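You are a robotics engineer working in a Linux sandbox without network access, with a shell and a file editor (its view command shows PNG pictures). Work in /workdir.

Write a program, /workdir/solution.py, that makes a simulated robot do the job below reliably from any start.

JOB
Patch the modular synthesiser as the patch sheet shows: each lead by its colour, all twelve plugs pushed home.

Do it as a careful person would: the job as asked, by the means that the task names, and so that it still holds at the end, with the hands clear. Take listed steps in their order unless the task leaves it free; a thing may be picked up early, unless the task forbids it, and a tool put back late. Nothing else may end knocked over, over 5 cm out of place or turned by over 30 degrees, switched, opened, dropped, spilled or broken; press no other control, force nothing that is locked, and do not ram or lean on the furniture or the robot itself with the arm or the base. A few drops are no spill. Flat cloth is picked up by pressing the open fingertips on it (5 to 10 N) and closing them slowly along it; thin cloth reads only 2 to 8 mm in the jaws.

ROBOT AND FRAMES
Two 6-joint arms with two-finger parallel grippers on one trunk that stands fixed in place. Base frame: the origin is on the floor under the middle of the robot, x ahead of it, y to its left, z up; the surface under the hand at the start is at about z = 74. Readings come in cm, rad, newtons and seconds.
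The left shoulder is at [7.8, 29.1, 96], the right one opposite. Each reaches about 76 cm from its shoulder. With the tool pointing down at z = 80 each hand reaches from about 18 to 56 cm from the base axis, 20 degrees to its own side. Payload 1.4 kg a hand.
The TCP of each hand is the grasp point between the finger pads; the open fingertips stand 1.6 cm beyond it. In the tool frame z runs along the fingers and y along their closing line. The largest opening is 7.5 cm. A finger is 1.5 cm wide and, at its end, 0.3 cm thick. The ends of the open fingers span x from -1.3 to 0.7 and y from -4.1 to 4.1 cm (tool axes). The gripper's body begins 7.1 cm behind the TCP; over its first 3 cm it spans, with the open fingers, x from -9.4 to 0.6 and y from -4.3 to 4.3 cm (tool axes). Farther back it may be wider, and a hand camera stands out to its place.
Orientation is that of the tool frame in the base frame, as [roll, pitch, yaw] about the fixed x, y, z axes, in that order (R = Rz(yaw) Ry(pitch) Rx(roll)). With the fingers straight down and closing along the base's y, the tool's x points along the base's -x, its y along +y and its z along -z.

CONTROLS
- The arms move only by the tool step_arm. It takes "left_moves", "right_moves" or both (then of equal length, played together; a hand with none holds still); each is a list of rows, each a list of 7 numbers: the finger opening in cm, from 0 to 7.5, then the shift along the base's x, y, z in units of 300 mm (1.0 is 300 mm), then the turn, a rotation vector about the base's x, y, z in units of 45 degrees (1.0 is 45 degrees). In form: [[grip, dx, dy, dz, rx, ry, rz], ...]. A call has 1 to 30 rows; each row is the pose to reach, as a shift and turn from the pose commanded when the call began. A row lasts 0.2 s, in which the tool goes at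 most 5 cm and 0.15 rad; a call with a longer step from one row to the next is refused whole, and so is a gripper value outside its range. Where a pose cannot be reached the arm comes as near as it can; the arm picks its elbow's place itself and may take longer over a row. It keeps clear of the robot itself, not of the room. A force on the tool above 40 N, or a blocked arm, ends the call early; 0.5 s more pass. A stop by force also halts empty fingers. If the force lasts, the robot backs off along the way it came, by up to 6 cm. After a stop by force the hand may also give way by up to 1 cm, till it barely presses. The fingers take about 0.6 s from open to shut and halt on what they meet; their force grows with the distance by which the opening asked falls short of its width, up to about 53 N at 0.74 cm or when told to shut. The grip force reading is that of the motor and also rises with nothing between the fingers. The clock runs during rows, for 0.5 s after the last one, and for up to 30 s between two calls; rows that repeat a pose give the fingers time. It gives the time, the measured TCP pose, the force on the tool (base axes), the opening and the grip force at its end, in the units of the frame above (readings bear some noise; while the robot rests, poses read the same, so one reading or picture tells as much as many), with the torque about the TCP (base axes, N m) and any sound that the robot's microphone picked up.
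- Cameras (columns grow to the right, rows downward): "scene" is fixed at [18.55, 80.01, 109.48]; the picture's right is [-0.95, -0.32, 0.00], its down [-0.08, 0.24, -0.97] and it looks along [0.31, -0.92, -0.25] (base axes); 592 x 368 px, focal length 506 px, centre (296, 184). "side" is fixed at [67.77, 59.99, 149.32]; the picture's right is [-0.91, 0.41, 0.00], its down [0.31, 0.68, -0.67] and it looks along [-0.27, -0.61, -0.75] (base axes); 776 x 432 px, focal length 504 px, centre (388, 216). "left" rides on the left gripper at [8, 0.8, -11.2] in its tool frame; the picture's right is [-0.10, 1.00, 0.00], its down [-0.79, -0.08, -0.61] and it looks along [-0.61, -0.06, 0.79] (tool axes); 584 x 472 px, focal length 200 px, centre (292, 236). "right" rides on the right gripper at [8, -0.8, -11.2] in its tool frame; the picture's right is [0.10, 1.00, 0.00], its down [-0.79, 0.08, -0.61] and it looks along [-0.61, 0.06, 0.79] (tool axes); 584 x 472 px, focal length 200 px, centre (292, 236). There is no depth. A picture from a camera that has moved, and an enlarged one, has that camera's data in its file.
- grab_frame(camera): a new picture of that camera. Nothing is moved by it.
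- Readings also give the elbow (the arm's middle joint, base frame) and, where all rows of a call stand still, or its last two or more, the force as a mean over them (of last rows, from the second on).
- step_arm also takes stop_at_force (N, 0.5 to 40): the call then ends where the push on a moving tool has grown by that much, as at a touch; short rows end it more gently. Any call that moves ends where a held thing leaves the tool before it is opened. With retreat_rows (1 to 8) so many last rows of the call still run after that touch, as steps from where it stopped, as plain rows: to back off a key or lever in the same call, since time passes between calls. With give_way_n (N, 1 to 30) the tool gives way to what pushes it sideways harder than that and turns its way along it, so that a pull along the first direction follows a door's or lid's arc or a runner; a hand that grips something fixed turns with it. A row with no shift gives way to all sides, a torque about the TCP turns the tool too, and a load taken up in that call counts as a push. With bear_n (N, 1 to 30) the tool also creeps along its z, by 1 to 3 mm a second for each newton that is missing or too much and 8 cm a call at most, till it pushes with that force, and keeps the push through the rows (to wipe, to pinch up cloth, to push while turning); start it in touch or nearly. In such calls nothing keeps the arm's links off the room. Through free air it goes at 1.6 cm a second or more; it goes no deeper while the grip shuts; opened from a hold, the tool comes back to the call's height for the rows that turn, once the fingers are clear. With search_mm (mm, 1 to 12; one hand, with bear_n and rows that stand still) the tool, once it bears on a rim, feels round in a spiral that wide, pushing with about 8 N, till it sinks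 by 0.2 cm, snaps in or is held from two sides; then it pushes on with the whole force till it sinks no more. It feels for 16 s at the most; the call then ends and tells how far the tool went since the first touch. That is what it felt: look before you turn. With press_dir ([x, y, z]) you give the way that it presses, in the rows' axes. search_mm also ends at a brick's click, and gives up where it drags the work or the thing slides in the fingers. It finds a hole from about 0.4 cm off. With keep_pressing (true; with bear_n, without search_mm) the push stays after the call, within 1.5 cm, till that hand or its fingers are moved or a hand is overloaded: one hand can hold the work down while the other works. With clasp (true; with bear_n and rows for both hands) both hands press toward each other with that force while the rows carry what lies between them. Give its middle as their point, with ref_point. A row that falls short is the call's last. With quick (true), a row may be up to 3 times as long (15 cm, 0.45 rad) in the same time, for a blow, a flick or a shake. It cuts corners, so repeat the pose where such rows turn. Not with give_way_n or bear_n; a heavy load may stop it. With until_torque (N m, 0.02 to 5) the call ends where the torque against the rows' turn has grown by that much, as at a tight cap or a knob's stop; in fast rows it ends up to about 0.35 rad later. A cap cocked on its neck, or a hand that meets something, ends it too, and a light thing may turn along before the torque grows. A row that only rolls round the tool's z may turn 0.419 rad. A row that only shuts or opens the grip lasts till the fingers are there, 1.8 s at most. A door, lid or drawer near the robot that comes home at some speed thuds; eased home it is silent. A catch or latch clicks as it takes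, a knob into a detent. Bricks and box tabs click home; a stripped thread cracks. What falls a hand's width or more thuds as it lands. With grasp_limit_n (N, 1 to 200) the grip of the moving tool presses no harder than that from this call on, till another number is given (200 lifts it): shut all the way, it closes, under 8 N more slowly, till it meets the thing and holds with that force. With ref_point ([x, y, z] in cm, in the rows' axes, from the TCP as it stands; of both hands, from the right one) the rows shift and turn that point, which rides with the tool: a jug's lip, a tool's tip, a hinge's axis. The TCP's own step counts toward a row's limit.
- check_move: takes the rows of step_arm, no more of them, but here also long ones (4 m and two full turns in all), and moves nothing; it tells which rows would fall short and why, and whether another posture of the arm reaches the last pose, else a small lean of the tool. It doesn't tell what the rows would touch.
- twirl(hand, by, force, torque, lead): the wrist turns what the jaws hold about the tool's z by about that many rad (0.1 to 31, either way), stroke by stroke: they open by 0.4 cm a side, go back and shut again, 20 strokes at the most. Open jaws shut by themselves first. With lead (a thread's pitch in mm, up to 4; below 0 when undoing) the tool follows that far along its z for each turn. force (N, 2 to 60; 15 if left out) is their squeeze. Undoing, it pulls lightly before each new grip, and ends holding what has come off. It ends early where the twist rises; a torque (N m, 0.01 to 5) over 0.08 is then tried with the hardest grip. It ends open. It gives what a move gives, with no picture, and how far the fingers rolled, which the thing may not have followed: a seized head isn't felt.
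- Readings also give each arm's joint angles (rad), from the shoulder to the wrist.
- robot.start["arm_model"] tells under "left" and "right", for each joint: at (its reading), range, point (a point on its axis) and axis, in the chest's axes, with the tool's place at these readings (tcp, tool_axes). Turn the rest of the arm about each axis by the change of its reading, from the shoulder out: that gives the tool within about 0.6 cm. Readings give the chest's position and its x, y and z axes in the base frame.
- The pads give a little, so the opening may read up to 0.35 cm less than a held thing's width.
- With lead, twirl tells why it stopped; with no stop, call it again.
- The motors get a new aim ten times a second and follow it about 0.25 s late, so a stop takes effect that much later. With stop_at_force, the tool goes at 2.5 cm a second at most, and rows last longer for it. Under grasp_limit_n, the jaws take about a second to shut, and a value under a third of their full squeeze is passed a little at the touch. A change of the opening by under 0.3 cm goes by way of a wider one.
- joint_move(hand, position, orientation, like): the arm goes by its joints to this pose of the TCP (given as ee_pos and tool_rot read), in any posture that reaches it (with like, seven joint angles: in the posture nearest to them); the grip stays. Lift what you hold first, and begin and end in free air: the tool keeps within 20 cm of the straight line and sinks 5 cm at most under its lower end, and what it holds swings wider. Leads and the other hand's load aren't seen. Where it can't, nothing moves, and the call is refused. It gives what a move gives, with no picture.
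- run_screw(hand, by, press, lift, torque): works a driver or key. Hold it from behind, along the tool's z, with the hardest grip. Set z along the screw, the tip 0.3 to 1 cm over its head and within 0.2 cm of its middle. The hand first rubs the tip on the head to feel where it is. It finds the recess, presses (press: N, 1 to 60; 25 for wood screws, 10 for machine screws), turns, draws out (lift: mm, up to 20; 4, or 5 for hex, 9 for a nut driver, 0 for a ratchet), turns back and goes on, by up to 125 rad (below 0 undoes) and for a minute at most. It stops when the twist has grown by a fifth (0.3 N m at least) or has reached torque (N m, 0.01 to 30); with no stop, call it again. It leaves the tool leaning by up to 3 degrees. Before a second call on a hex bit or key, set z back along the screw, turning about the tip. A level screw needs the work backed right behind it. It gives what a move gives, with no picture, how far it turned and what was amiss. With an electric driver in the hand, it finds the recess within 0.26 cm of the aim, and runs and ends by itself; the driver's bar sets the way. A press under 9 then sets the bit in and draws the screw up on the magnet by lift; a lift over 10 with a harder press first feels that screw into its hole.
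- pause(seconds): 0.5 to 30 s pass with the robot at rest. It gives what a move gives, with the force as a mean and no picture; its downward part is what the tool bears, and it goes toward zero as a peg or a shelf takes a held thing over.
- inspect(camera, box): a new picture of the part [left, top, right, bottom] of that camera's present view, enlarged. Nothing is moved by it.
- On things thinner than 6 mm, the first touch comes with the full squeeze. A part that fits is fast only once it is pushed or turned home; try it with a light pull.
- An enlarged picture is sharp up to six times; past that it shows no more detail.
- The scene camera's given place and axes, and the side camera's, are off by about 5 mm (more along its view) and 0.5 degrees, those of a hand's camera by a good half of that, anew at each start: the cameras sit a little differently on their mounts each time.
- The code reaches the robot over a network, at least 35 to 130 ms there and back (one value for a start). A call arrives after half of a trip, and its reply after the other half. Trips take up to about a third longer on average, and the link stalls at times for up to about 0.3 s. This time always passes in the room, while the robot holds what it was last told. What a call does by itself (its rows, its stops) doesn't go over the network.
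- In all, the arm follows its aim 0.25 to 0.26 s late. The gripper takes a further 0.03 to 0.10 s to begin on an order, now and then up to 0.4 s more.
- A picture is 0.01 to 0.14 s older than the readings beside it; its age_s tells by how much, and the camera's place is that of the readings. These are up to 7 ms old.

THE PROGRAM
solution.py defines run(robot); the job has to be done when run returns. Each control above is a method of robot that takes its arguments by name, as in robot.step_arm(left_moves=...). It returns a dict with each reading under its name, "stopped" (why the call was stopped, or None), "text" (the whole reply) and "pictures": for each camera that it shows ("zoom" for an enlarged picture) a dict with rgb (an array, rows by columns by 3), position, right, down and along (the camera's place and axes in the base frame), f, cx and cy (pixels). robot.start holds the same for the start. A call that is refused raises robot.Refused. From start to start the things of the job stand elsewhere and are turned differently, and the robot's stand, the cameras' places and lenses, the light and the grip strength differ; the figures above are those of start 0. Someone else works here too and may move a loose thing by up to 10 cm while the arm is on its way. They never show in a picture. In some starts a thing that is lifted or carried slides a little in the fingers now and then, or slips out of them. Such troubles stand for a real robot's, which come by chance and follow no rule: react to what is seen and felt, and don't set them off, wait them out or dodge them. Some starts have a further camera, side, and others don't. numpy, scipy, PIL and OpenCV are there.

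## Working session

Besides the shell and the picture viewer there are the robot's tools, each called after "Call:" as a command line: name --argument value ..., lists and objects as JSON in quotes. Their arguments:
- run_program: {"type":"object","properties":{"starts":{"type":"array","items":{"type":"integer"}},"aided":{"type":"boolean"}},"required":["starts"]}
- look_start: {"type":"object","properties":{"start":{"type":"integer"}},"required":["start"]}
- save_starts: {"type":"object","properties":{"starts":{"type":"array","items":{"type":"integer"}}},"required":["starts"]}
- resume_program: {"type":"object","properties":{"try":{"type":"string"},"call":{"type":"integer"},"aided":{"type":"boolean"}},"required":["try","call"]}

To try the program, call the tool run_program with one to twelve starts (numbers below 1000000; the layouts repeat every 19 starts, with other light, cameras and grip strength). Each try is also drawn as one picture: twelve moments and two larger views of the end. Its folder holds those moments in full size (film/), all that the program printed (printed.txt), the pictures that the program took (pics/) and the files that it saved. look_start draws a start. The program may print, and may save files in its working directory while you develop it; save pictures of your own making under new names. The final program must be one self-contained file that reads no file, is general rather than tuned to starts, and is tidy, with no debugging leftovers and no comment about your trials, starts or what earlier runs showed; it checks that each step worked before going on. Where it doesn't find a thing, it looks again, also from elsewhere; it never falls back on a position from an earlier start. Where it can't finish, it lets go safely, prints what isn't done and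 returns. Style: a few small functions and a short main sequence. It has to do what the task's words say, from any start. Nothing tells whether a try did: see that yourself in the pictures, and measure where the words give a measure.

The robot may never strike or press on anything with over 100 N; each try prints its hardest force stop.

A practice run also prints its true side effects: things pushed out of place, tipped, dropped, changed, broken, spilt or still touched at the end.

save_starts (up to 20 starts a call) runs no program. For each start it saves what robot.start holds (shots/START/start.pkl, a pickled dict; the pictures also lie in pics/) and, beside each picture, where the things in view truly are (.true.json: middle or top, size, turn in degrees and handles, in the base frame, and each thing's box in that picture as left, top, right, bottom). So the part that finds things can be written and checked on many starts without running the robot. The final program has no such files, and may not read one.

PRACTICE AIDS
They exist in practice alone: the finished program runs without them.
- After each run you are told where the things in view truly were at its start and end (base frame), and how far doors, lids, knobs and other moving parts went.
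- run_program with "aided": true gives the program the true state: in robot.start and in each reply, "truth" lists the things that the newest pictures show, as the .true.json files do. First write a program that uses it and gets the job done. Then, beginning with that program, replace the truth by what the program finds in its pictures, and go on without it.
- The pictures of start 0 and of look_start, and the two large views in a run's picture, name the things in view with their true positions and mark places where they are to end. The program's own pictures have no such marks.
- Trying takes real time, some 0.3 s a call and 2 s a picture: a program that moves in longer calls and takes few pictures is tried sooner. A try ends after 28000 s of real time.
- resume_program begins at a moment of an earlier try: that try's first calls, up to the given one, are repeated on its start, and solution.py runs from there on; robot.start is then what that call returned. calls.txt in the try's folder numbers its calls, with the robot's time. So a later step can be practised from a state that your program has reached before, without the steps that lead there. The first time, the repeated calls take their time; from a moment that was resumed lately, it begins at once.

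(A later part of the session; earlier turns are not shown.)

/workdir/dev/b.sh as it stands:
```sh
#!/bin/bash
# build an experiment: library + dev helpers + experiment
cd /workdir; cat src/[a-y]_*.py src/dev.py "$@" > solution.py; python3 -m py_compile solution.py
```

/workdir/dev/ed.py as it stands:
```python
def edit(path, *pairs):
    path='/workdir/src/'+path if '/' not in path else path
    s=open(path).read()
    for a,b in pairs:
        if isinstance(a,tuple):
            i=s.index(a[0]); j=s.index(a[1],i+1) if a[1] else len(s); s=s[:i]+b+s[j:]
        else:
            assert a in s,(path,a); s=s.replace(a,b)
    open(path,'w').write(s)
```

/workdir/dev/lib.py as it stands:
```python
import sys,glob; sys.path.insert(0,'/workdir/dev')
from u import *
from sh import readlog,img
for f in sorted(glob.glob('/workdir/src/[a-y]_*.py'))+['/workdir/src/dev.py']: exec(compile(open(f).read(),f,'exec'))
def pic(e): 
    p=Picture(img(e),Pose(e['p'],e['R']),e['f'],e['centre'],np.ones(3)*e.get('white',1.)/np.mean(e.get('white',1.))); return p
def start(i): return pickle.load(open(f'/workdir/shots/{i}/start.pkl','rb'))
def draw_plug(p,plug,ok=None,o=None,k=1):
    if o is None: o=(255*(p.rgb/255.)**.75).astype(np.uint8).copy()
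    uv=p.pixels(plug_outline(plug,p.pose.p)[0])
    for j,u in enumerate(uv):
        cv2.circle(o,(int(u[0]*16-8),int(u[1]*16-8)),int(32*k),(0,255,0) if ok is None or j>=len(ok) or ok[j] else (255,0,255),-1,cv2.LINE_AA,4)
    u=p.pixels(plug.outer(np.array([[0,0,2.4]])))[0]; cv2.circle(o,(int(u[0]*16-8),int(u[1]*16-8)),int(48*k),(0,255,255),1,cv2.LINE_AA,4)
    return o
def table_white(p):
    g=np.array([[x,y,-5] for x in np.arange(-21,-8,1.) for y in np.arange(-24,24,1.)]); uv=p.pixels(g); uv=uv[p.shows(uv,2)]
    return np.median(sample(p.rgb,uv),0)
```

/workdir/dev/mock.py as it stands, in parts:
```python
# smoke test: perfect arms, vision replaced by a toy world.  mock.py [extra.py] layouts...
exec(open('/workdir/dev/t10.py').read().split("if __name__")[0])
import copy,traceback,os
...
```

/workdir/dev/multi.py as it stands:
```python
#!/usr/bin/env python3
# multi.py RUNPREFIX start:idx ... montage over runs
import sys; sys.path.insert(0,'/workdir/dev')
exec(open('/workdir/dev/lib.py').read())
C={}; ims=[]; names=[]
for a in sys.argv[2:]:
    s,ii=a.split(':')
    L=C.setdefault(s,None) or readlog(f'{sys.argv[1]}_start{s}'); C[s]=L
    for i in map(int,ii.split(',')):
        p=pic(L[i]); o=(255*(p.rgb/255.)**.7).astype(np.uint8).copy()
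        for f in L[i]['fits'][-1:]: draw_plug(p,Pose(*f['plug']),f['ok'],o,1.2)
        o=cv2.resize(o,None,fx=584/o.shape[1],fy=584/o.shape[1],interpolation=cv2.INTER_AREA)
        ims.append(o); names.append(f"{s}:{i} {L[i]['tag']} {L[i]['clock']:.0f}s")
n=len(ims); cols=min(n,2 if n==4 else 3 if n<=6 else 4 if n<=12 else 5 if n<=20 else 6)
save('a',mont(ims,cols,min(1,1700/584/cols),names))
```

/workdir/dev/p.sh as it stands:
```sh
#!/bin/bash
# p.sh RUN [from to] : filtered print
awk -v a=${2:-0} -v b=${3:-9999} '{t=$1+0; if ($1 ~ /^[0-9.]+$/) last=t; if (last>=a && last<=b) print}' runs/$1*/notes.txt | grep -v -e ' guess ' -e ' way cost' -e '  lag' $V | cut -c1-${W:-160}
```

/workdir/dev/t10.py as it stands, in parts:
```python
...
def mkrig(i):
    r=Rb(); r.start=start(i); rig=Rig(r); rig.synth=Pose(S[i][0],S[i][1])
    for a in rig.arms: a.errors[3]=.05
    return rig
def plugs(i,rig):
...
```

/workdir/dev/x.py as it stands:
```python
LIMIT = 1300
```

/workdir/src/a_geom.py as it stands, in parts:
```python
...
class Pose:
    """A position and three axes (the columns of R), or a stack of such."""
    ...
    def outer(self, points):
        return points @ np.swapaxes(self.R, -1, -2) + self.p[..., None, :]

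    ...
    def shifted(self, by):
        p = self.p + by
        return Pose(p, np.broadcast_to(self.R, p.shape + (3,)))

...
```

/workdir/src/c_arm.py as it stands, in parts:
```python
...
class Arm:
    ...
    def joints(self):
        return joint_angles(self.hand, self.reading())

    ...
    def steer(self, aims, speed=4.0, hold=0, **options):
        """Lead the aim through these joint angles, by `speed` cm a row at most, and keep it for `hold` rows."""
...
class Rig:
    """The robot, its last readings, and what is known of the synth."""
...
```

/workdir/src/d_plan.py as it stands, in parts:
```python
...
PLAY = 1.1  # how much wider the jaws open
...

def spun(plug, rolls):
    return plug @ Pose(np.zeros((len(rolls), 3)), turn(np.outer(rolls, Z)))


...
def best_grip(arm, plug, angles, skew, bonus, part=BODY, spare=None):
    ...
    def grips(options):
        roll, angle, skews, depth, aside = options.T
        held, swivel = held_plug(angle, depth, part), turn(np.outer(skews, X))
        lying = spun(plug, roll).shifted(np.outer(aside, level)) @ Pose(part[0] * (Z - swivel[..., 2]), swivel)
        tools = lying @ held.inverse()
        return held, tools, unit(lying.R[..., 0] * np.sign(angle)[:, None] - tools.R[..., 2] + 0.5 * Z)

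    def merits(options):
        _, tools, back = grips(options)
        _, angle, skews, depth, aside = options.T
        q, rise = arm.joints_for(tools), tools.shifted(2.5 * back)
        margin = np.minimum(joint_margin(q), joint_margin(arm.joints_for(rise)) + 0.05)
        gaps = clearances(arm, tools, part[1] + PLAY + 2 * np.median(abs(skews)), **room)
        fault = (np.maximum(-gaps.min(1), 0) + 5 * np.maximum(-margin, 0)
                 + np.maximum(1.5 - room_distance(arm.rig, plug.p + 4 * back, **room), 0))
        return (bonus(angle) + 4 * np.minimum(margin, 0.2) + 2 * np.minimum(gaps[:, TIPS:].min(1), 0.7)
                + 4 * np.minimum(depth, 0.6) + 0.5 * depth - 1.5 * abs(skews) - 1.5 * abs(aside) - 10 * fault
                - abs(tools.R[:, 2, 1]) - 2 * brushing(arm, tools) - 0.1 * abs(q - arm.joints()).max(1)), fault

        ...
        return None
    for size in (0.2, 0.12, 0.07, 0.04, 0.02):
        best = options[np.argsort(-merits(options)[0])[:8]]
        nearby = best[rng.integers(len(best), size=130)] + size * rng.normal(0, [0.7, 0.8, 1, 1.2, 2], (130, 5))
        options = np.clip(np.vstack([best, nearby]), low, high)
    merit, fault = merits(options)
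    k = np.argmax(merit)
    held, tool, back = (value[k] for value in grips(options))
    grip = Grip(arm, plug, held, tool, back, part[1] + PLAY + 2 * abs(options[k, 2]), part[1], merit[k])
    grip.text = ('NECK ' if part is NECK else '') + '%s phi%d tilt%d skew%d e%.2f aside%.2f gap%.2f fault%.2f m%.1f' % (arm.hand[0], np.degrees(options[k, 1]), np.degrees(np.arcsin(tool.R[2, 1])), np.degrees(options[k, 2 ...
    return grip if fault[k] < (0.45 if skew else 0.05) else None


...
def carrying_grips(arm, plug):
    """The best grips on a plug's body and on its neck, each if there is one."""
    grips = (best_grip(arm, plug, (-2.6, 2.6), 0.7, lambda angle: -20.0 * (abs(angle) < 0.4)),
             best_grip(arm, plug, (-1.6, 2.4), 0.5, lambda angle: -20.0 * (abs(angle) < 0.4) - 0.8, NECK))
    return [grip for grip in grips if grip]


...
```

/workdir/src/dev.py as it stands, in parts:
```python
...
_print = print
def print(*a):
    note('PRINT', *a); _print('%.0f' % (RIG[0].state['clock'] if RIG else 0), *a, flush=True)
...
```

View /workdir/view/a.png

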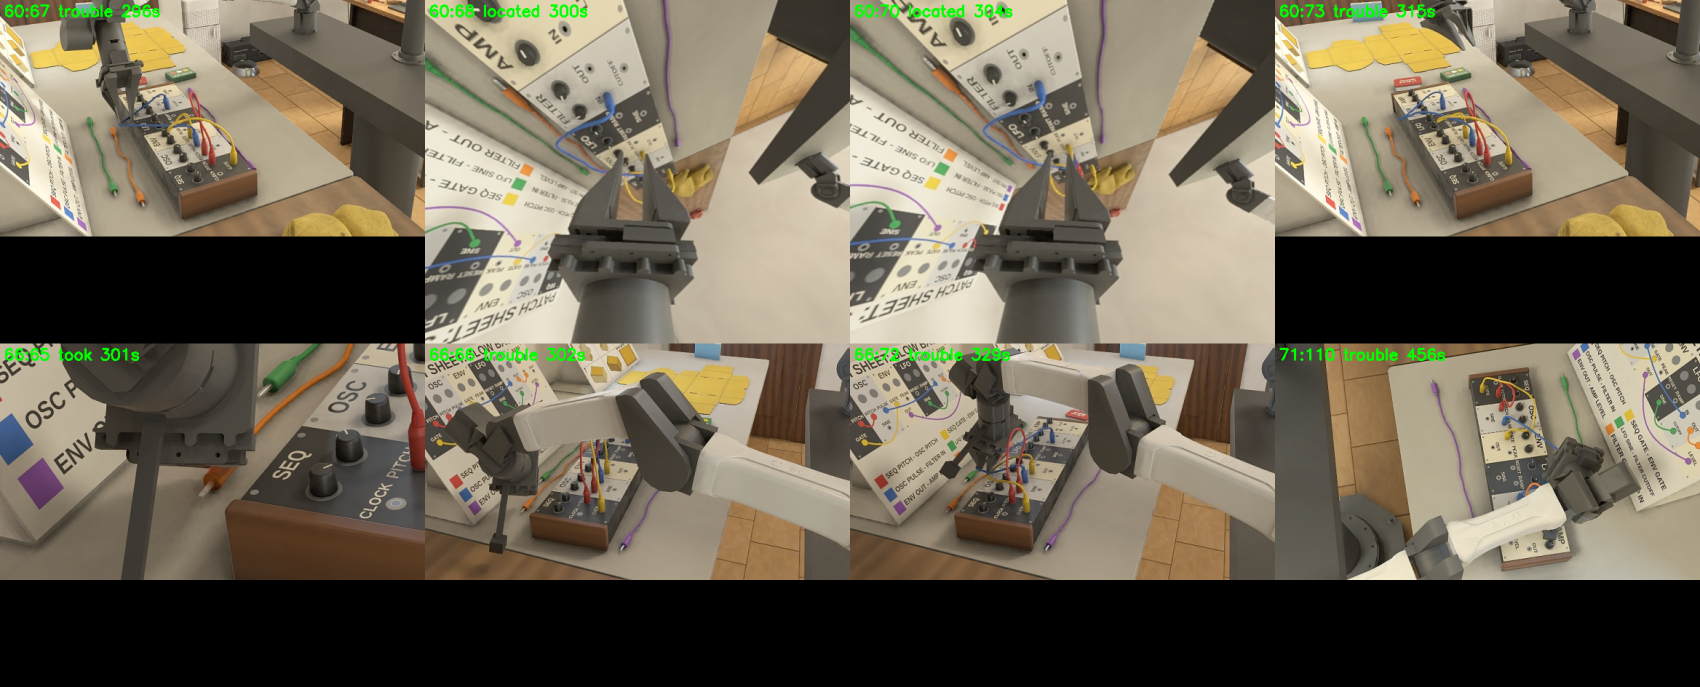

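```bash
cd /workdir && cat > dev/e10.py <<'E'
def run(robot):
    rig = Rig(robot); RIG.append(rig)
    arm = rig.arms[1]
    def go_(qs, tag):
        t0 = rig.state['clock']
        arm.steer(np.array(qs), 4, 1)
        s = rig.state
        extra = [l for l in s['text'].split('\n') if not l.startswith(('left_', 'right_', 'chest', 'clock'))]
        _print(tag, 'dt %.1f' % (s['clock'] - t0), 'q', arm.joints(), 'aim', arm.aim, 'J', np.delete(s['right_joint angles'], 2), s['stopped'], extra, [k for k in s if not k.startswith(('left_', 'right_', 'chest'))])
        arm.aim = arm.joints() if abs(arm.aim - arm.joints()).max() > .1 else arm.aim
    go_([[-.5, .6, .8, 1.14, .74, -1.44]], 'a')
    go_([[-.5, .6, .4, 1.51, .45, -.85], [-.5, .3, 1.1, 1.35, .07, .5]], 'b')
    go_([[-.5, .6, .6, 1.7, .45, -.85], [-.5, .3, 1.1, 1.35, .07, .5]], 'c')
    go_([[-.5, .6, .26, 1.3, .45, -.85], [-.5, .3, 1.1, 1.35, .07, .5]], 'd')
    go_([[-.5, .6, .8, 1.56, .45, -.85]], 'e')
    go_([[-.5, .6, .3, 1.0, .45, -.85]], 'f')
E
bash dev/b.sh dev/x.py dev/e10.py
```

```text
(no output)
```

Call:
run_program --starts '[60]' --aided true

```text
start 60: the program ran to its end; ended at 24 s after 8 calls; force stops 0; side effects: none; picture: runs/016_start60/film.png
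truly, at the start (base frame, cm): red patch lead middle [28.6, -10.1, 74.3]; red plug middle [28.5, 3.1, 74.6], turned 0.0 degrees; red plug middle [28.5, -23.3, 74.6], turned 180.0 degrees; yellow patch lead middle [31.3, -6.5, 74.3]; yellow plug middle [30.6, 9.7, 74.6], turned -178.0 degrees; yellow plug middle [32.1, -22.7, 74.6], turned 3.0 degrees; blue patch lead middle [35.3, -9.1, 74.3]; blue plug middle [35.4, 9.1, 74.6], turned 180.0 degrees; blue plug middle [35.4, -27.3, 74.6], turned 0.0 degrees; green patch lead middle [66.3, -11.8, 74.3]; green plug middle [66.7, 2.3, 74.6], turned -2.0 degrees; green plug middle [65.7, -26.0, 74.6], turned 178.0 degrees; purple patch lead middle [40.8, -11.1, 74.3]; purple plug middle [41.8, 8.1, 74.6], turned 176.0 degrees; purple plug middle [39.9, -30.3, 74.6], turned -2.0 degrees; orange patch lead middle [62.6, -5.5, 74.3]
truly, at the end (base frame, cm): red patch lead middle [28.6, -10.1, 74.3]; red plug middle [28.5, 3.1, 74.6], turned 0.0 degrees; red plug middle [28.5, -23.3, 74.6], turned 180.0 degrees; yellow patch lead middle [31.3, -6.5, 74.3]; yellow plug middle [30.6, 9.7, 74.6], turned -178.0 degrees; yellow plug middle [32.1, -22.7, 74.6], turned 3.0 degrees; blue patch lead middle [35.3, -9.1, 74.3]; blue plug middle [35.4, 9.1, 74.6], turned 180.0 degrees; blue plug middle [35.4, -27.3, 74.6], turned 0.0 degrees; green patch lead middle [66.3, -11.8, 74.3]; green plug middle [66.7, 2.3, 74.6], turned -2.0 degrees; green plug middle [65.7, -26.0, 74.6], turned 178.0 degrees; purple patch lead middle [40.8, -11.1, 74.3]; purple plug middle [41.8, 8.1, 74.6], turned 176.0 degrees; purple plug middle [39.9, -30.3, 74.6], turned -2.0 degrees; orange patch lead middle [62.6, -5.5, 74.3]
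a dt 3.4 q [-0.5   0.59  0.8   1.14  0.73 -1.44] aim [-0.5   0.6   0.8   1.14  0.74 -1.44] J [-0.5   0.59  0.8   1.14  0.84 -1.44] None ["right joints allow a turn about the tool's z of: [0.524, -0.524]"] ['stopped', 'text', 'clock', "right joints allow a turn about the tool's z of", 'truth', 'pictures']
b dt 3.9 q [-0.5   0.31  1.1   1.35  0.08  0.49] aim [-0.5   0.3   1.1   1.35  0.07  0.5 ] J [-0.5   0.31  1.1   1.35  1.49  0.5 ] None ["right joints allow a turn about the tool's z of: [1.571, -2.618]"] ['stopped', 'text', 'clock', "right joints allow a turn about the tool's z of", 'truth', 'pictures']
c dt 4.8 q [-0.51  0.31  1.1   1.46 -0.01  0.92] aim [-0.5   0.3   1.1   1.35  0.07  0.5 ] J [-0.51  0.31  1.1   1.46  1.58  0.92] None ["right joints allow a turn about the tool's z of: [1.047, -3.142]"] ['stopped', 'text', 'clock', "right joints allow a turn about the tool's z of", 'truth', 'pictures']
d dt 6.9 q [-0.51  0.3   1.11  1.33  0.07  0.5 ] aim [-0.5   0.3   1.1   1.35  0.07  0.5 ] J [-0.51  0.3   1.1   1.33  1.5   0.5 ] None ["right joints allow a turn about the tool's z of: [1.571, -2.618]"] ['stopped', 'text', 'clock', "right joints allow a turn about the tool's z of", 'truth', 'pictures']
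e dt 3.0 q [-0.51  0.56  0.85  1.53  0.45 -0.84] aim [-0.5   0.6   0.8   1.56  0.45 -0.85] J [-0.51  0.56  0.85  1.53  1.12 -0.84] None ["right joints allow a turn about the tool's z of: [0.0, -1.222]"] ['stopped', 'text', 'clock', "right joints allow a turn about the tool's z of", 'truth', 'pictures']
f dt 2.4 q [-0.51  0.57  0.39  0.96  0.47 -0.85] aim [-0.5   0.6   0.3   1.    0.45 -0.85] J [-0.51  0.57  0.38  0.96  1.1  -0.85] None ["right joints allow a turn about the tool's z of: [0.0, -1.222]"] ['stopped', 'text', 'clock', "right joints allow a turn about the tool's z of", 'truth', 'pictures']
```

```bash
cd /workdir && for x in "59 405 415" "62 405 415" "66 575 586" "57 391 407" "57 431 445" "58 455 463"; do set -- $x; echo "-- $1"; V="-e starts -e .fit. -e short -e rest -e survey -e choice" W=130 bash dev/p.sh 015_start$1 $2 $3 | sed -e 's/  */ /g' -e 's/real.*//' | awk '/ pic /{printf "#%s ", $3; next} {print}' | cut -c1-120; done
```

```text
-- 59
#98  407.4 panel 292 504 162 236 doubt 1.0 [-0.03 0.25 -0.11] [0.03 0.08 0.04]
#99  407.4 best green 4.9 19.1 [13.68 19.51 -4.42] [-0.09 1. -0. ]
 407.4 found green [13.68 19.51 -4.42] [-0.09 1. -0. ] | err [-0.96 -0.65 -0.02] tilt 90/90
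#100  407.4 best green 5.8 26.2 [15.68 -8.74 -4.41] [ 0.08 -1. 0. ]
 407.4 found green [15.68 -8.74 -4.41] [ 0.08 -1. 0. ] | err [-0.79 -0.52 -0.01] tilt 90/90
#101  414.4 panel 136 246 60 88 doubt 1.9 [-1.04 0.83 -0.71] [-0.47 -0.57 0.08]
#102  414.4 best green 2.0 13.4 [14.58 20.26 -6.19] [ 0.16 0.89 -0.43]
 414.4 best green 0.0 13.7 [14.21 20.14 -5.46] [ 0.04 0.98 -0.2 ]
 414.4 PRINT green: the green plug isn't where it was seen
#103  414.4 ===== green 0
-- 62
#97  408.6 panel 235 504 179 236 doubt 1.5 [ 0.02 -0.29 0.32] [-0.17 0.18 0.04]
#98  408.6 best green 3.9 24.7 [11.89 10.18 -4.4 ] [-0.43 0.9 -0. ]
 408.6 found green [11.89 10.18 -4.4 ] [-0.43 0.9 -0. ] | err [-0.7 0.85 0. ] tilt 90/90
#99  408.6 best green 5.8 23.0 [ 17.96 -17.04 -4.4 ] [-0.04 -1. 0. ]
 408.6 found green [ 17.96 -17.04 -4.4 ] [-0.04 -1. 0. ] | err [-0.64 1. -0. ] tilt 90/90
#100  414.7 panel 113 454 93 198 doubt 1.5 [0.96 0.31 0.74] [-0.32 0.53 -0.06]
 414.7 UNLOCATED
#101  414.7 best green 0.0 7.5 [ 18. -17.16 -4.41] [-0.15 -0.99 0. ]
 414.7 PRINT green: the green plug isn't where it was seen
#102  414.7 ===== green 0
-- 66
#127  579.1 panel 121 504 117 236 doubt 1.1 [-0.27 0.66 0.33] [ 0.13 -0.26 0.17]
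 579.1 UNLOCATED
#128  579.1 best green 2.9 24.6 [-10.77 6.24 -3.87] [-0.79 0.31 -0.53]
 579.1 close green [-10.77 6.24 -3.87] [-0.79 0.31 -0.53] | err [ 1.24 0.13 -0.07] tilt 58/62
#129  582.6 panel 148 504 114 236 doubt 1.2 [-0.42 0.51 0.25] [ 0.07 -0.03 0.14]
#130  582.6 best green 2.5 24.6 [-10.64 6.02 -4.14] [-0.5 0.25 -0.83]
 582.6 close green [-10.64 6.02 -4.14] [-0.5 0.25 -0.83] | err [ 1.37 -0.09 -0.34] tilt 34/62
#131  585.8 panel 120 504 125 236 doubt 1.0 [-0.03 0.69 -0.15] [ 0.16 -0.16 0.18]
 585.8 UNLOCATED
#132  585.8 best green 4.9 24.7 [-10.8 6.16 -3.88] [-0.8 0.3 -0.52]
 585.8 close green [-10.8 6.16 -3.88] [-0.8 0.3 -0.52] | err [ 1.22 0.05 -0.08] tilt 59/62
 585.8 PRINT green: the green plug isn't where it was seen
#133  585.8 ===== green 1
-- 57
#87  391.9 panel 239 373 161 176 doubt 1.8 [-0.05 -0.27 -0.46] [-0.36 0.05 0.05]
#88  391.9 best orange 6.0 25.7 [10.87 7.6 -4.37] [-0.01 1. 0. ]
 391.9 found orange [10.87 7.6 -4.37] [-0.01 1. 0. ]
#89  391.9 best orange 3.0 4.0 [20.97 -4.03 -4.4 ] [-0.6 0.8 0. ]
#90  399.8 panel 38 405 37 208 doubt 1.7 [-1.43 0.22 0.44] [ 0.14 0.3 -0.61]
 399.8 UNLOCATED
#91  399.8 best orange 4.8 28.9 [13.81 6.92 -1.63] [-0.02 1. -0. ]
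 399.8 close orange [13.81 6.92 -1.63] [-0.02 1. -0. ]
#92  403.3 panel 115 429 102 226 doubt 1.3 [ 0.11 -1.78 -0.07] [ 0.05 -0.1 0.67]
#93  403.3 best orange 5.8 26.6 [11.61 7.24 -3.58] [-0.02 1. -0.02]
 403.3 best orange 0.0 15.0 [ 24.01 -14.62 -4.18] [-0.57 0.38 -0.73]
 403.3 close orange [11.61 7.24 -3.58] [-0.02 1. -0.02]
#94  406.8 panel 76 448 103 232 doubt 1.0 [0.27 0.51 0.43] [-0.36 0.63 -0.31]
 406.8 UNLOCATED
#95  406.8 best orange 4.6 28.8 [11.29 6.8 -4.09] [-0.01 1. 0. ]
 406.8 close orange [11.29 6.8 -4.09] [-0.01 1. 0. ]
-- 57
#99  431.3 panel 147 221 98 135 doubt 2.1 [ 0.18 0.07 -0.24] [-0.33 -0.06 -0.28]
#100  431.3 best orange 2.8 26.4 [ 11.52 -18.96 -4.38] [ 0.04 -1. 0. ]
 431.3 found orange [ 11.52 -18.96 -4.38] [ 0.04 -1. 0. ]
#101  444.4 panel 53 66 53 56 doubt 3.4 [ 0.22 -0.12 0.3 ] [-0.22 0.02 0.46]
#102  444.4 best orange 2.0 10.7 [ 11.52 -19.02 -4.43] [ 0.04 -1. 0. ]
 444.4 PRINT orange: the orange plug isn't where it was seen
#103 
-- 58
#97  462.7 panel 126 466 152 236 doubt 1.7 [-0.91 -0.03 -0.2 ] [-0.63 -0.03 -1.43]
#98  462.7 best green 5.8 26.2 [18.88 16.42 -5.4 ] [ 0.1 1. -0.01]
 462.7 close green [18.88 16.42 -5.4 ] [ 0.1 1. -0.01] | err [ 0.92 -0.72 -1. ] tilt 90/90
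 462.7 PRINT green: the green plug can't be gripped where it lies
#99  462.7 ===== green 0
```

```bash
cd /workdir && python3 dev/multi.py 015 59:102 62:100,101 66:127,130 57:90,91,92,102 58:97,98 60:76
```

```text
(no output)
```

View /workdir/view/a.png

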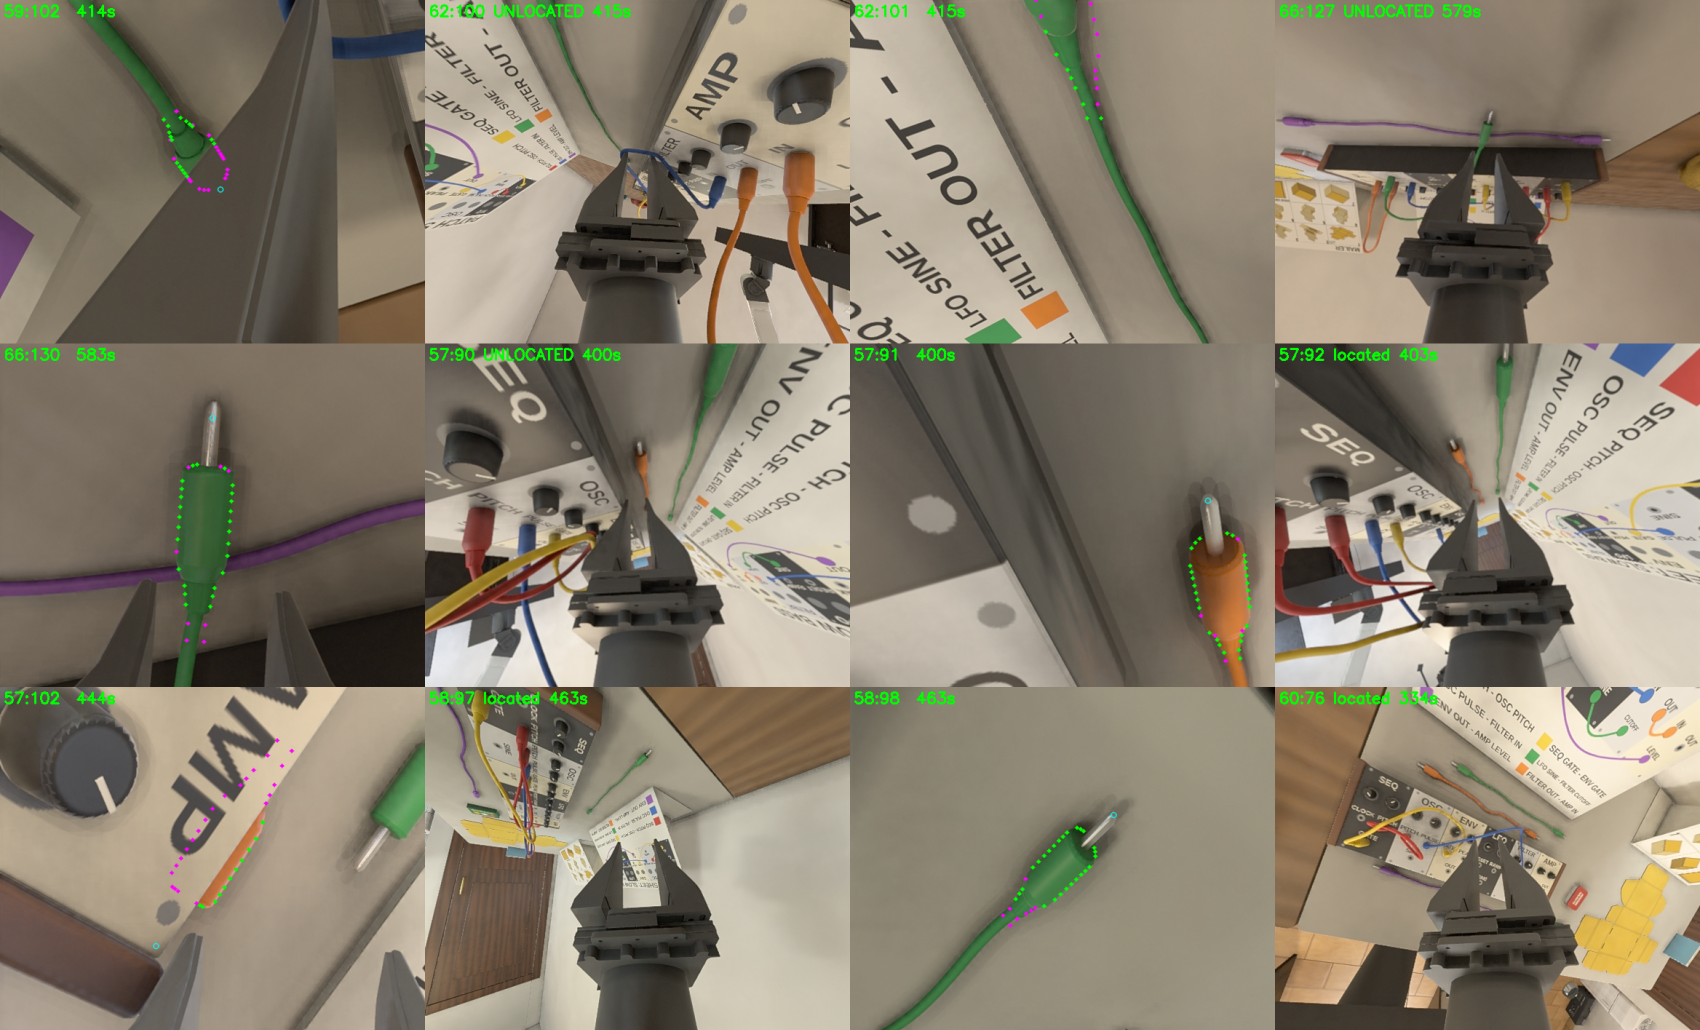

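```bash
cd /workdir && for s in 58 59 60 62 66 71; do echo -n "$s: "; grep -E "place|pic .* (laid|hang)" runs/015_start$s/notes.txt | sed -e 's/  */ /g' -e 's/real.*//' | awk '/hang/{h=$3} /laid/{if(h) printf "%s hang %s laid %s | ", p, h, $3; h=""} /place/{p=$0}' ; echo; done
```

```text
58:  334.2 place [-15. 15. -4.4] [0. 1. 0.] 2.1 hang 70 laid 72 |  491.2 place [-15. 15. -4.4] [0. 1. 0.] 2.9 hang 108 laid 110 | 
59:  274.6 place [-14. 11. -4.4] [0. 1. 0.] 2.4 hang 72 laid 74 |  436.7 place [-14. 9. -4.4] [0. 1. 0.] 3.5 hang 112 laid 114 | 
60:  359.8 place [-14. 17. -4.4] [0. 1. 0.] 1.9 hang 87 laid 89 |  504.4 place [-14. -23. -4.4] [ 0. -1. -0.] 2.2 hang 118 laid 120 | 
62:  298.6 place [-15. 9. -4.4] [0. 1. 0.] 2.6 hang 72 laid 74 |  439.6 place [-14. -23. -4.4] [ 0. -1. -0.] 3.5 hang 108 laid 110 | 
66:  378.4 place [-14. 15. -4.4] [0. 1. 0.] 2.1 hang 81 laid 83 |  510.4 place [-14. -23. -4.4] [ 0. -1. -0.] 3.5 hang 112 laid 114 | 
71:  330.5 place [-14. -23. -4.4] [ 0. -1. -0.] 2.9 hang 80 laid 82 |  523.6 place [-16. -23. -4.4] [ 0. -1. -0.] 2.7 hang 132 laid 134 | 
```

```bash
cd /workdir && python3 dev/multi.py 015 58:70,72,110 59:72,74,114 60:89,120 62:74,110 66:83,114 71:82,132,134
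```

```text
(no output)
```

View /workdir/view/a.png

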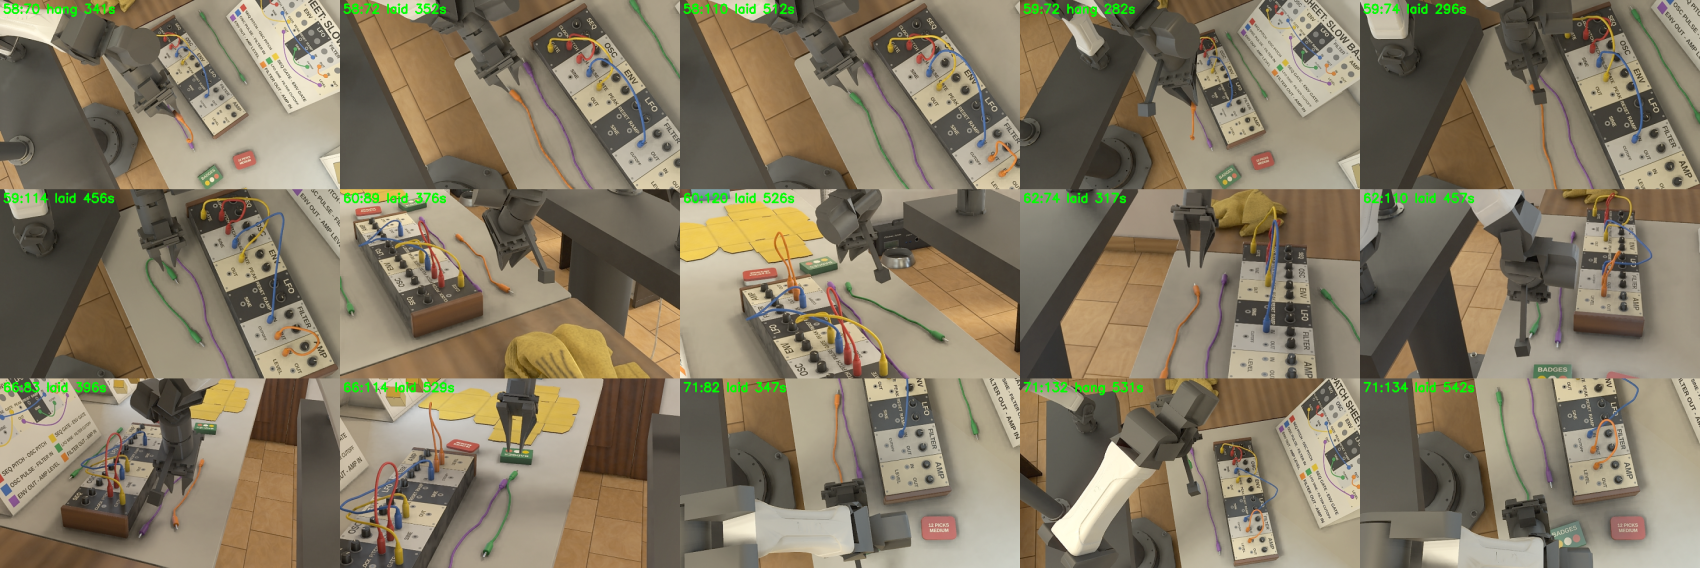

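```bash
cd /workdir && python3 - <<'E'
exec(open('/workdir/dev/ed.py').read())
edit('d_plan.py',
("def spun(plug, rolls):",'''def jaw_opening(part, skew):
    """How far the jaws open for a part of a plug that lies askew between them."""
    return (part[1] + PLAY + np.sin(abs(skew))) / np.cos(skew)


def spun(plug, rolls):'''),
("lying = spun(plug, roll).shifted(np.outer(aside, level)) @ Pose(part[0] * (Z - swivel[..., 2]), swivel)",
 "middle = (part[0] - 1.4 * np.maximum(abs(skews[:, None]) - 0.5, 0)) * Z\n        lying = spun(plug, roll).shifted(np.outer(aside, level)) @ Pose(middle - part[0] * swivel[..., 2], swivel)"),
("part[1] + PLAY + 2 * np.median(abs(skews))","jaw_opening(part, np.median(abs(skews)))"),
("part[1] + PLAY + 2 * abs(options[k, 2])","jaw_opening(part, options[k, 2])"),
("(-2.6, 2.6), 0.7,","(-2.6, 2.6), 0.9,"))
E
cat > dev/t51.py <<'E'
exec(open('/workdir/dev/t10.py').read())
def note(*a): pass
for i in map(int,sys.argv[1:]) if len(sys.argv)>1 else range(19):
    rig=mkrig(i); P=plugs(i,rig)
    for c in('orange','green'):
        G=sorted([g for a in rig.arms for p in P[c] for g in carrying_grips(a,p)],key=lambda g:-g.merit)
        import re
        _print(i,c[0],' | '.join(re.sub('fault0.00 |aside\S+ ','',g.text)+' [%.0f %.0f]'%tuple(g.plug.p[:2]) for g in G[:2]),len(G))
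E
(python3 dev/t51.py 0 1 2 3 4 5 6 7 8 9 > /tmp/a.txt & python3 dev/t51.py 10 11 12 13 14 15 16 17 18 > /tmp/b.txt; wait; cat /tmp/a.txt /tmp/b.txt)
```

```text
0 0  0.0
0 1  0.0
0 2  0.0
0 3  0.0
0 4  0.0
0 5  0.0
0 6  0.0
0 7  0.0
0 8  0.0
0 9  0.0
0 10  0.0
0 11  0.0
0 12  0.0
0 13  0.0
0 14  0.0
0 15  0.0
0 16  0.0
0 17  0.0
0 18  0.0
0 o r phi138 tilt-20 skew2 e0.60 gap-0.19 fault0.26 m-0.4 [12 -18] | NECK l phi126 tilt18 skew-9 e0.67 gap-0.17 fault0.20 m-1.0 [11 8] 3
0 g l phi-84 tilt-26 skew-6 e0.28 gap1.25 m2.6 [17 14] | NECK l phi107 tilt28 skew-8 e0.40 gap1.16 fault0.01 m2.3 [17 14] 5
1 o l phi139 tilt22 skew1 e0.32 gap0.45 fault0.02 m1.9 [14 8] | NECK l phi135 tilt27 skew-4 e0.40 gap0.23 m0.9 [14 8] 4
1 g l phi140 tilt0 skew37 e0.60 gap1.00 m3.7 [18 19] | NECK l phi136 tilt7 skew28 e0.46 gap1.06 m2.4 [18 19] 4
2 o l phi110 tilt0 skew1 e0.60 gap0.99 m4.7 [12 18] | l phi-44 tilt0 skew1 e0.59 gap1.27 m4.7 [14 -9] 4
2 g l phi102 tilt0 skew0 e0.59 gap1.81 m4.7 [15 21] | l phi-44 tilt0 skew-6 e0.59 gap1.38 m4.6 [17 -8] 4
3 o l phi122 tilt14 skew0 e0.40 gap0.78 m3.5 [13 13] | r phi110 tilt-8 skew1 e0.48 gap0.61 m3.5 [12 -13] 5
3 g r phi130 tilt-1 skew-29 e0.57 gap0.87 m3.8 [15 -21] | l phi139 tilt5 skew24 e0.53 gap0.80 fault0.02 m3.4 [16 8] 6
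4 o l phi127 tilt6 skew2 e0.50 gap0.88 m4.0 [13 13] | NECK l phi137 tilt0 skew10 e0.58 gap0.67 m3.4 [13 13] 4
4 g l phi139 tilt1 skew20 e0.59 gap0.77 fault0.02 m3.9 [16 7] | r phi131 tilt0 skew-44 e0.60 gap0.77 fault0.01 m3.5 [16 -22] 6
5 o l phi128 tilt0 skew43 e0.59 gap1.09 m3.5 [15 17] | NECK l phi-88 tilt-22 skew0 e0.42 gap1.45 m2.8 [15 17] 4
5 g r phi-57 tilt19 skew0 e0.33 gap0.87 m3.2 [16 -24] | NECK r phi-73 tilt20 skew0 e0.44 gap1.39 m2.9 [16 -24] 2
6 o r phi105 tilt-20 skew1 e0.32 gap1.63 m3.0 [15 -13] | NECK r phi-90 tilt21 skew-1 e0.44 gap1.52 m2.8 [15 -13] 4
6 g NECK r phi-72 tilt32 skew1 e0.35 gap1.33 m2.3 [22 -20] | r phi-64 tilt31 skew-4 e0.17 gap1.21 fault0.01 m2.1 [22 -20] 4
7 o l phi93 tilt0 skew0 e0.60 gap1.79 m4.7 [13 19] | l phi-55 tilt0 skew-1 e0.59 gap1.81 m4.7 [14 -8] 4
7 g l phi101 tilt0 skew0 e0.60 gap1.06 m4.7 [16 6] | l phi-40 tilt0 skew-14 e0.58 gap1.28 m4.2 [17 -22] 4
8 o r phi-78 tilt25 skew1 e0.28 gap1.55 fault0.01 m2.7 [18 -15] | NECK r phi98 tilt-26 skew0 e0.40 gap1.58 m2.5 [18 -15] 6
8 g r phi140 tilt-1 skew-37 e0.53 gap0.82 m3.2 [19 -8] | NECK r phi116 tilt-29 skew0 e0.36 gap1.34 m2.3 [19 -8] 4
9 o NECK l phi120 tilt23 skew0 e0.41 gap0.08 m1.5 [13 14] | l phi148 tilt-12 skew45 e0.56 gap-0.04 fault0.12 m-0.5 [13 14] 2
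9 g r phi129 tilt-1 skew-49 e0.58 gap0.66 m3.1 [13 -24] | NECK r phi121 tilt-12 skew-28 e0.37 gap0.63 m1.8 [13 -24] 3
0 0  0.0
0 1  0.0
0 2  0.0
0 3  0.0
0 4  0.0
0 5  0.0
0 6  0.0
0 7  0.0
0 8  0.0
0 9  0.0
0 10  0.0
0 11  0.0
0 12  0.0
0 13  0.0
0 14  0.0
0 15  0.0
0 16  0.0
0 17  0.0
0 18  0.0
10 o r phi134 tilt1 skew-34 e0.56 gap0.25 m2.3 [14 -13] | NECK r phi135 tilt-4 skew-23 e0.56 gap0.32 fault0.02 m1.8 [14 -13] 3
10 g NECK l phi-79 tilt-40 skew-11 e0.26 gap1.18 m1.5 [20 23] | r phi131 tilt-25 skew-23 e0.11 gap0.68 m1.3 [20 -5] 6
11 o r phi112 tilt-19 skew0 e0.33 gap1.21 m3.1 [14 -8] | NECK r phi-86 tilt19 skew3 e0.45 gap1.12 m2.8 [14 -8] 2
11 g r phi133 tilt-7 skew-32 e0.49 gap0.82 fault0.03 m2.9 [17 -6] | NECK r phi111 tilt-26 skew0 e0.41 gap1.45 fault0.01 m2.5 [17 -6] 4
12 o l phi139 tilt0 skew33 e0.59 gap0.99 m3.8 [15 26] | NECK l phi113 tilt25 skew-2 e0.41 gap1.49 m2.6 [15 26] 5
12 g l phi140 tilt0 skew50 e0.58 gap0.94 m3.4 [19 21] | r phi136 tilt-16 skew-19 e0.34 gap0.82 m2.8 [19 -7] 4
13 o l phi119 tilt0 skew1 e0.60 gap1.59 m4.7 [14 8] | l phi-40 tilt-1 skew-1 e0.56 gap0.69 m4.4 [12 -18] 4
13 g l phi98 tilt0 skew0 e0.59 gap0.96 m4.7 [18 16] | l phi-43 tilt0 skew-9 e0.59 gap0.72 m4.4 [16 -12] 4
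14 o l phi141 tilt2 skew22 e0.55 gap0.18 m2.8 [12 20] | r phi123 tilt-20 skew4 e0.36 gap0.22 fault0.01 m1.7 [12 -6] 4
14 g l phi144 tilt-3 skew49 e0.58 gap0.72 m3.3 [16 20] | r phi132 tilt-11 skew-27 e0.38 gap1.08 m2.8 [17 -8] 4
15 o l phi140 tilt-2 skew37 e0.58 gap0.14 m2.4 [14 12] | NECK l phi136 tilt27 skew-2 e0.41 gap-0.00 m1.1 [14 12] 3
15 g l phi135 tilt14 skew23 e0.35 gap0.97 m2.7 [17 13] | NECK l phi137 tilt31 skew2 e0.35 gap0.80 m2.2 [17 13] 4
16 o l phi104 tilt0 skew0 e0.58 gap1.64 m4.7 [12 15] | l phi-39 tilt0 skew-4 e0.59 gap0.72 m4.5 [14 -12] 4
16 g l phi106 tilt0 skew2 e0.59 gap1.12 m4.6 [17 27] | l phi-43 tilt1 skew-4 e0.57 gap0.72 m4.5 [17 -1] 4
17 o r phi-79 tilt17 skew1 e0.38 gap1.57 fault0.01 m3.3 [14 -19] | NECK r phi-88 tilt19 skew0 e0.44 gap1.66 m2.9 [14 -19] 5
17 g r phi125 tilt-11 skew-30 e0.39 gap1.33 m2.7 [18 -13] | NECK r phi103 tilt-26 skew1 e0.40 gap1.54 m2.5 [18 -13] 6
18 o NECK r phi-83 tilt31 skew8 e0.37 gap0.35 m1.4 [16 -20] | r phi118 tilt-11 skew-50 e0.30 gap0.08 m0.6 [16 -20] 3
18 g l phi138 tilt0 skew22 e0.60 gap1.46 m4.1 [12 24] | NECK l phi136 tilt1 skew22 e0.57 gap0.79 m3.2 [12 24] 5/workdir/dev/t51.py:8: SyntaxWarning: invalid escape sequence '\S'
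  _print(i,c[0],' | '.join(re.sub('fault0.00 |aside\S+ ','',g.text)+' [%.0f %.0f]'%tuple(g.plug.p[:2]) for g in G[:2]),len(G))
/workdir/dev/t51.py:8: SyntaxWarning: invalid escape sequence '\S'
  _print(i,c[0],' | '.join(re.sub('fault0.00 |aside\S+ ','',g.text)+' [%.0f %.0f]'%tuple(g.plug.p[:2]) for g in G[:2]),len(G))
```

```bash
cd /workdir && sed -i 's/re.sub(.fault0.00 |aside/re.sub(r'"'"'fault0.00 |aside/' dev/t51.py && sed -i 's/^exec(open(.\/workdir\/dev\/t10.py.).read())/exec(open("\/workdir\/dev\/t10.py").read().split("if __name__")[0])/' dev/t51.py && cat > dev/t61.py <<'E'
import sys,glob,re,numpy as np
np.set_printoptions(precision=2,suppress=True)
def vec(s): return np.array(s.split(),float)
R={}
for d in sorted(glob.glob(f'/workdir/runs/{sys.argv[1]}*')):
    L=open(d+'/notes.txt').read().split('\n')
    off=np.median([vec(re.search(r'err \[(.*?)\]',l).group(1)) for l in L if 'SEATED' in l and 'err' in l] or [np.zeros(3)],0)*[1,1,0]
    for l in L:
        b=l[7:]
        if b.startswith('panel'): loc=True; pan=b.split()[1:3]
        if b.startswith('UNLOC'): loc=False
        if b.startswith(('close','found')) and 'err' in b:
            p=vec(re.search(r'\[(.*?)\]',b).group(1)); e=vec(re.search(r'err \[(.*?)\]',b).group(1))-off
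            t=re.search(r'tilt (\d+)/(\d+)',b); R.setdefault((b[:5],'rear' if p[0]>5 else 'front',loc),[]).append((*e,int(t.group(1))-int(t.group(2))))
for k,v in sorted(R.items()):
    v=abs(np.array(v)); print(k,len(v),'median',np.median(v,0),'90%',np.percentile(v,90,axis=0),'max',v.max(0))
E
python3 dev/t61.py 015; grep -h -A1 " panel " runs/015_*/notes.txt | awk '/ panel /{if(p)print "L",p; p=$3/$4; n=$3} /UNLOC/{print "U",p; p=""}' | awk '{h[$1" "int($2*20)/20]++} END{for(k in h)print k,h[k]}' | sort | tr '\n' ';'; grep -h CYCLE runs/015_*/notes.txt | awk '{print $3}' | sort | uniq -c; grep -c AGAIN runs/015_*/notes.txt; grep -h "lean" runs/015_*/notes.txt | awk '{print $3}' | sort | uniq -c; grep -h heights runs/015_*/notes.txt | sed -e "s/'[A-Z ]*': //g" 
```

```text
('close', 'front', False) 26 median [0.23 0.2  0.1  2.5 ] 90% [ 0.47  0.36  0.31 11.5 ] max [ 0.52  0.53  0.36 16.  ]
('close', 'front', True) 90 median [0.08 0.06 0.06 1.  ] 90% [ 0.23  0.18  0.22 10.  ] max [ 0.74  0.52  0.63 45.  ]
('close', 'rear', False) 18 median [0.19 0.42 0.42 0.  ] 90% [0.48 0.78 0.66 1.3 ] max [0.76 1.16 0.99 3.  ]
('close', 'rear', True) 2 median [0.41 0.63 0.65 1.  ] 90% [0.66 0.89 0.93 1.8 ] max [0.73 0.95 1.   2.  ]
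('found', 'front', True) 129 median [0.07 0.07 0.04 0.  ] 90% [0.19 0.24 0.29 9.2 ] max [ 0.41  0.86  1.35 28.  ]
('found', 'rear', True) 35 median [0.08 0.11 0.05 0.  ] 90% [0.59 0.29 0.79 3.8 ] max [ 1.29  0.85  1.63 21.  ]
L 0.1 1;L 0.25 28;L 0.3 11;L 0.35 25;L 0.4 55;L 0.45 69;L 0.5 75;L 0.55 74;L 0.6 48;L 0.65 18;L 0.7 12;L 0.75 10;L 0.8 9;L 0.85 5;U 0.05 1;U 0.1 7;U 0.15 14;U 0.2 18;     92 0
      7 1
runs/015_start57/notes.txt:1
runs/015_start58/notes.txt:1
runs/015_start59/notes.txt:2
runs/015_start60/notes.txt:1
runs/015_start62/notes.txt:0
runs/015_start66/notes.txt:0
runs/015_start67/notes.txt:2
runs/015_start71/notes.txt:1
     86 0
      3 2
      3 5
 807.2 heights {0.04, 0.04, 0.1, 0.08, 0.03, 0.05, 0.07, 0.03, 0.05, 0.02}
 862.1 heights {0.05, 0.02, 0.09, 0.08, -0.0, 0.05, 0.02, 0.02, 0.16, 0.0}
 752.0 heights {0.01, 0.02, 0.03, 0.07, 0.01, 0.03, -0.02, None, 0.06, 0.02, 0.02, 0.04}
 756.4 heights {0.01, 0.02, 0.03, 0.07, 0.01, 0.03, -0.02, 0.12, 0.06, 0.02, 0.02, 0.04}
 640.4 heights {-0.01, 0.01, 0.0, 0.04, -0.01, 0.06, 0.01, 0.03, 0.02, 0.07, -0.02, 0.03}
 714.3 heights {0.01, 0.05, 0.07, 0.07, 0.0, 0.03, -0.04, None, 0.01, 0.09, -0.04, 0.06}
 717.4 heights {0.01, 0.05, 0.07, 0.07, 0.0, 0.03, -0.04, 0.07, 0.01, 0.09, -0.04, 0.06}
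 629.4 heights {0.02, 0.01, 0.04, -0.0, 0.05, 0.01, None, 0.02, 0.02, 0.04, 0.02, 0.05}
 632.7 heights {0.02, 0.01, 0.04, -0.0, 0.05, 0.01, 0.07, 0.02, 0.02, 0.04, 0.02, 0.05}
 728.2 heights {0.02, 0.03, 0.04, -0.0, -0.01, 0.03, -0.01, None, -0.0, 0.06, -0.02, 0.05}
 732.7 heights {0.02, 0.03, 0.04, -0.0, -0.01, 0.03, -0.01, 0.03, -0.0, 0.06, -0.02, 0.05}
 605.7 heights {0.01, 0.01, 0.05, 0.17, 0.03, 0.04, 0.01, 0.02, 0.03, 0.55}
 610.5 heights {0.01, 0.01, 0.05, 0.17, 0.03, 0.04, 0.01, 0.02, 0.03, 0.55}
 614.5 heights {0.01, 0.01, 0.05, 0.17, 0.03, 0.04, 0.01, 0.02, 0.03, 0.55}
 772.3 heights {0.05, 0.05, 0.1, 0.18, None, 0.08, 0.1, 0.07, 0.11, 0.05}
 778.6 heights {0.05, 0.05, 0.1, 0.18, 0.06, 0.08, 0.1, 0.07, 0.11, 0.05}
 731.0 heights {0.01, 0.02, 0.09, 0.02, 0.01, 0.06, -0.02, None, 0.02, 0.04, -0.02, 0.04}
 734.1 heights {0.01, 0.02, 0.09, 0.02, 0.01, 0.06, -0.02, -0.01, 0.02, 0.04, -0.02, 0.04}
```

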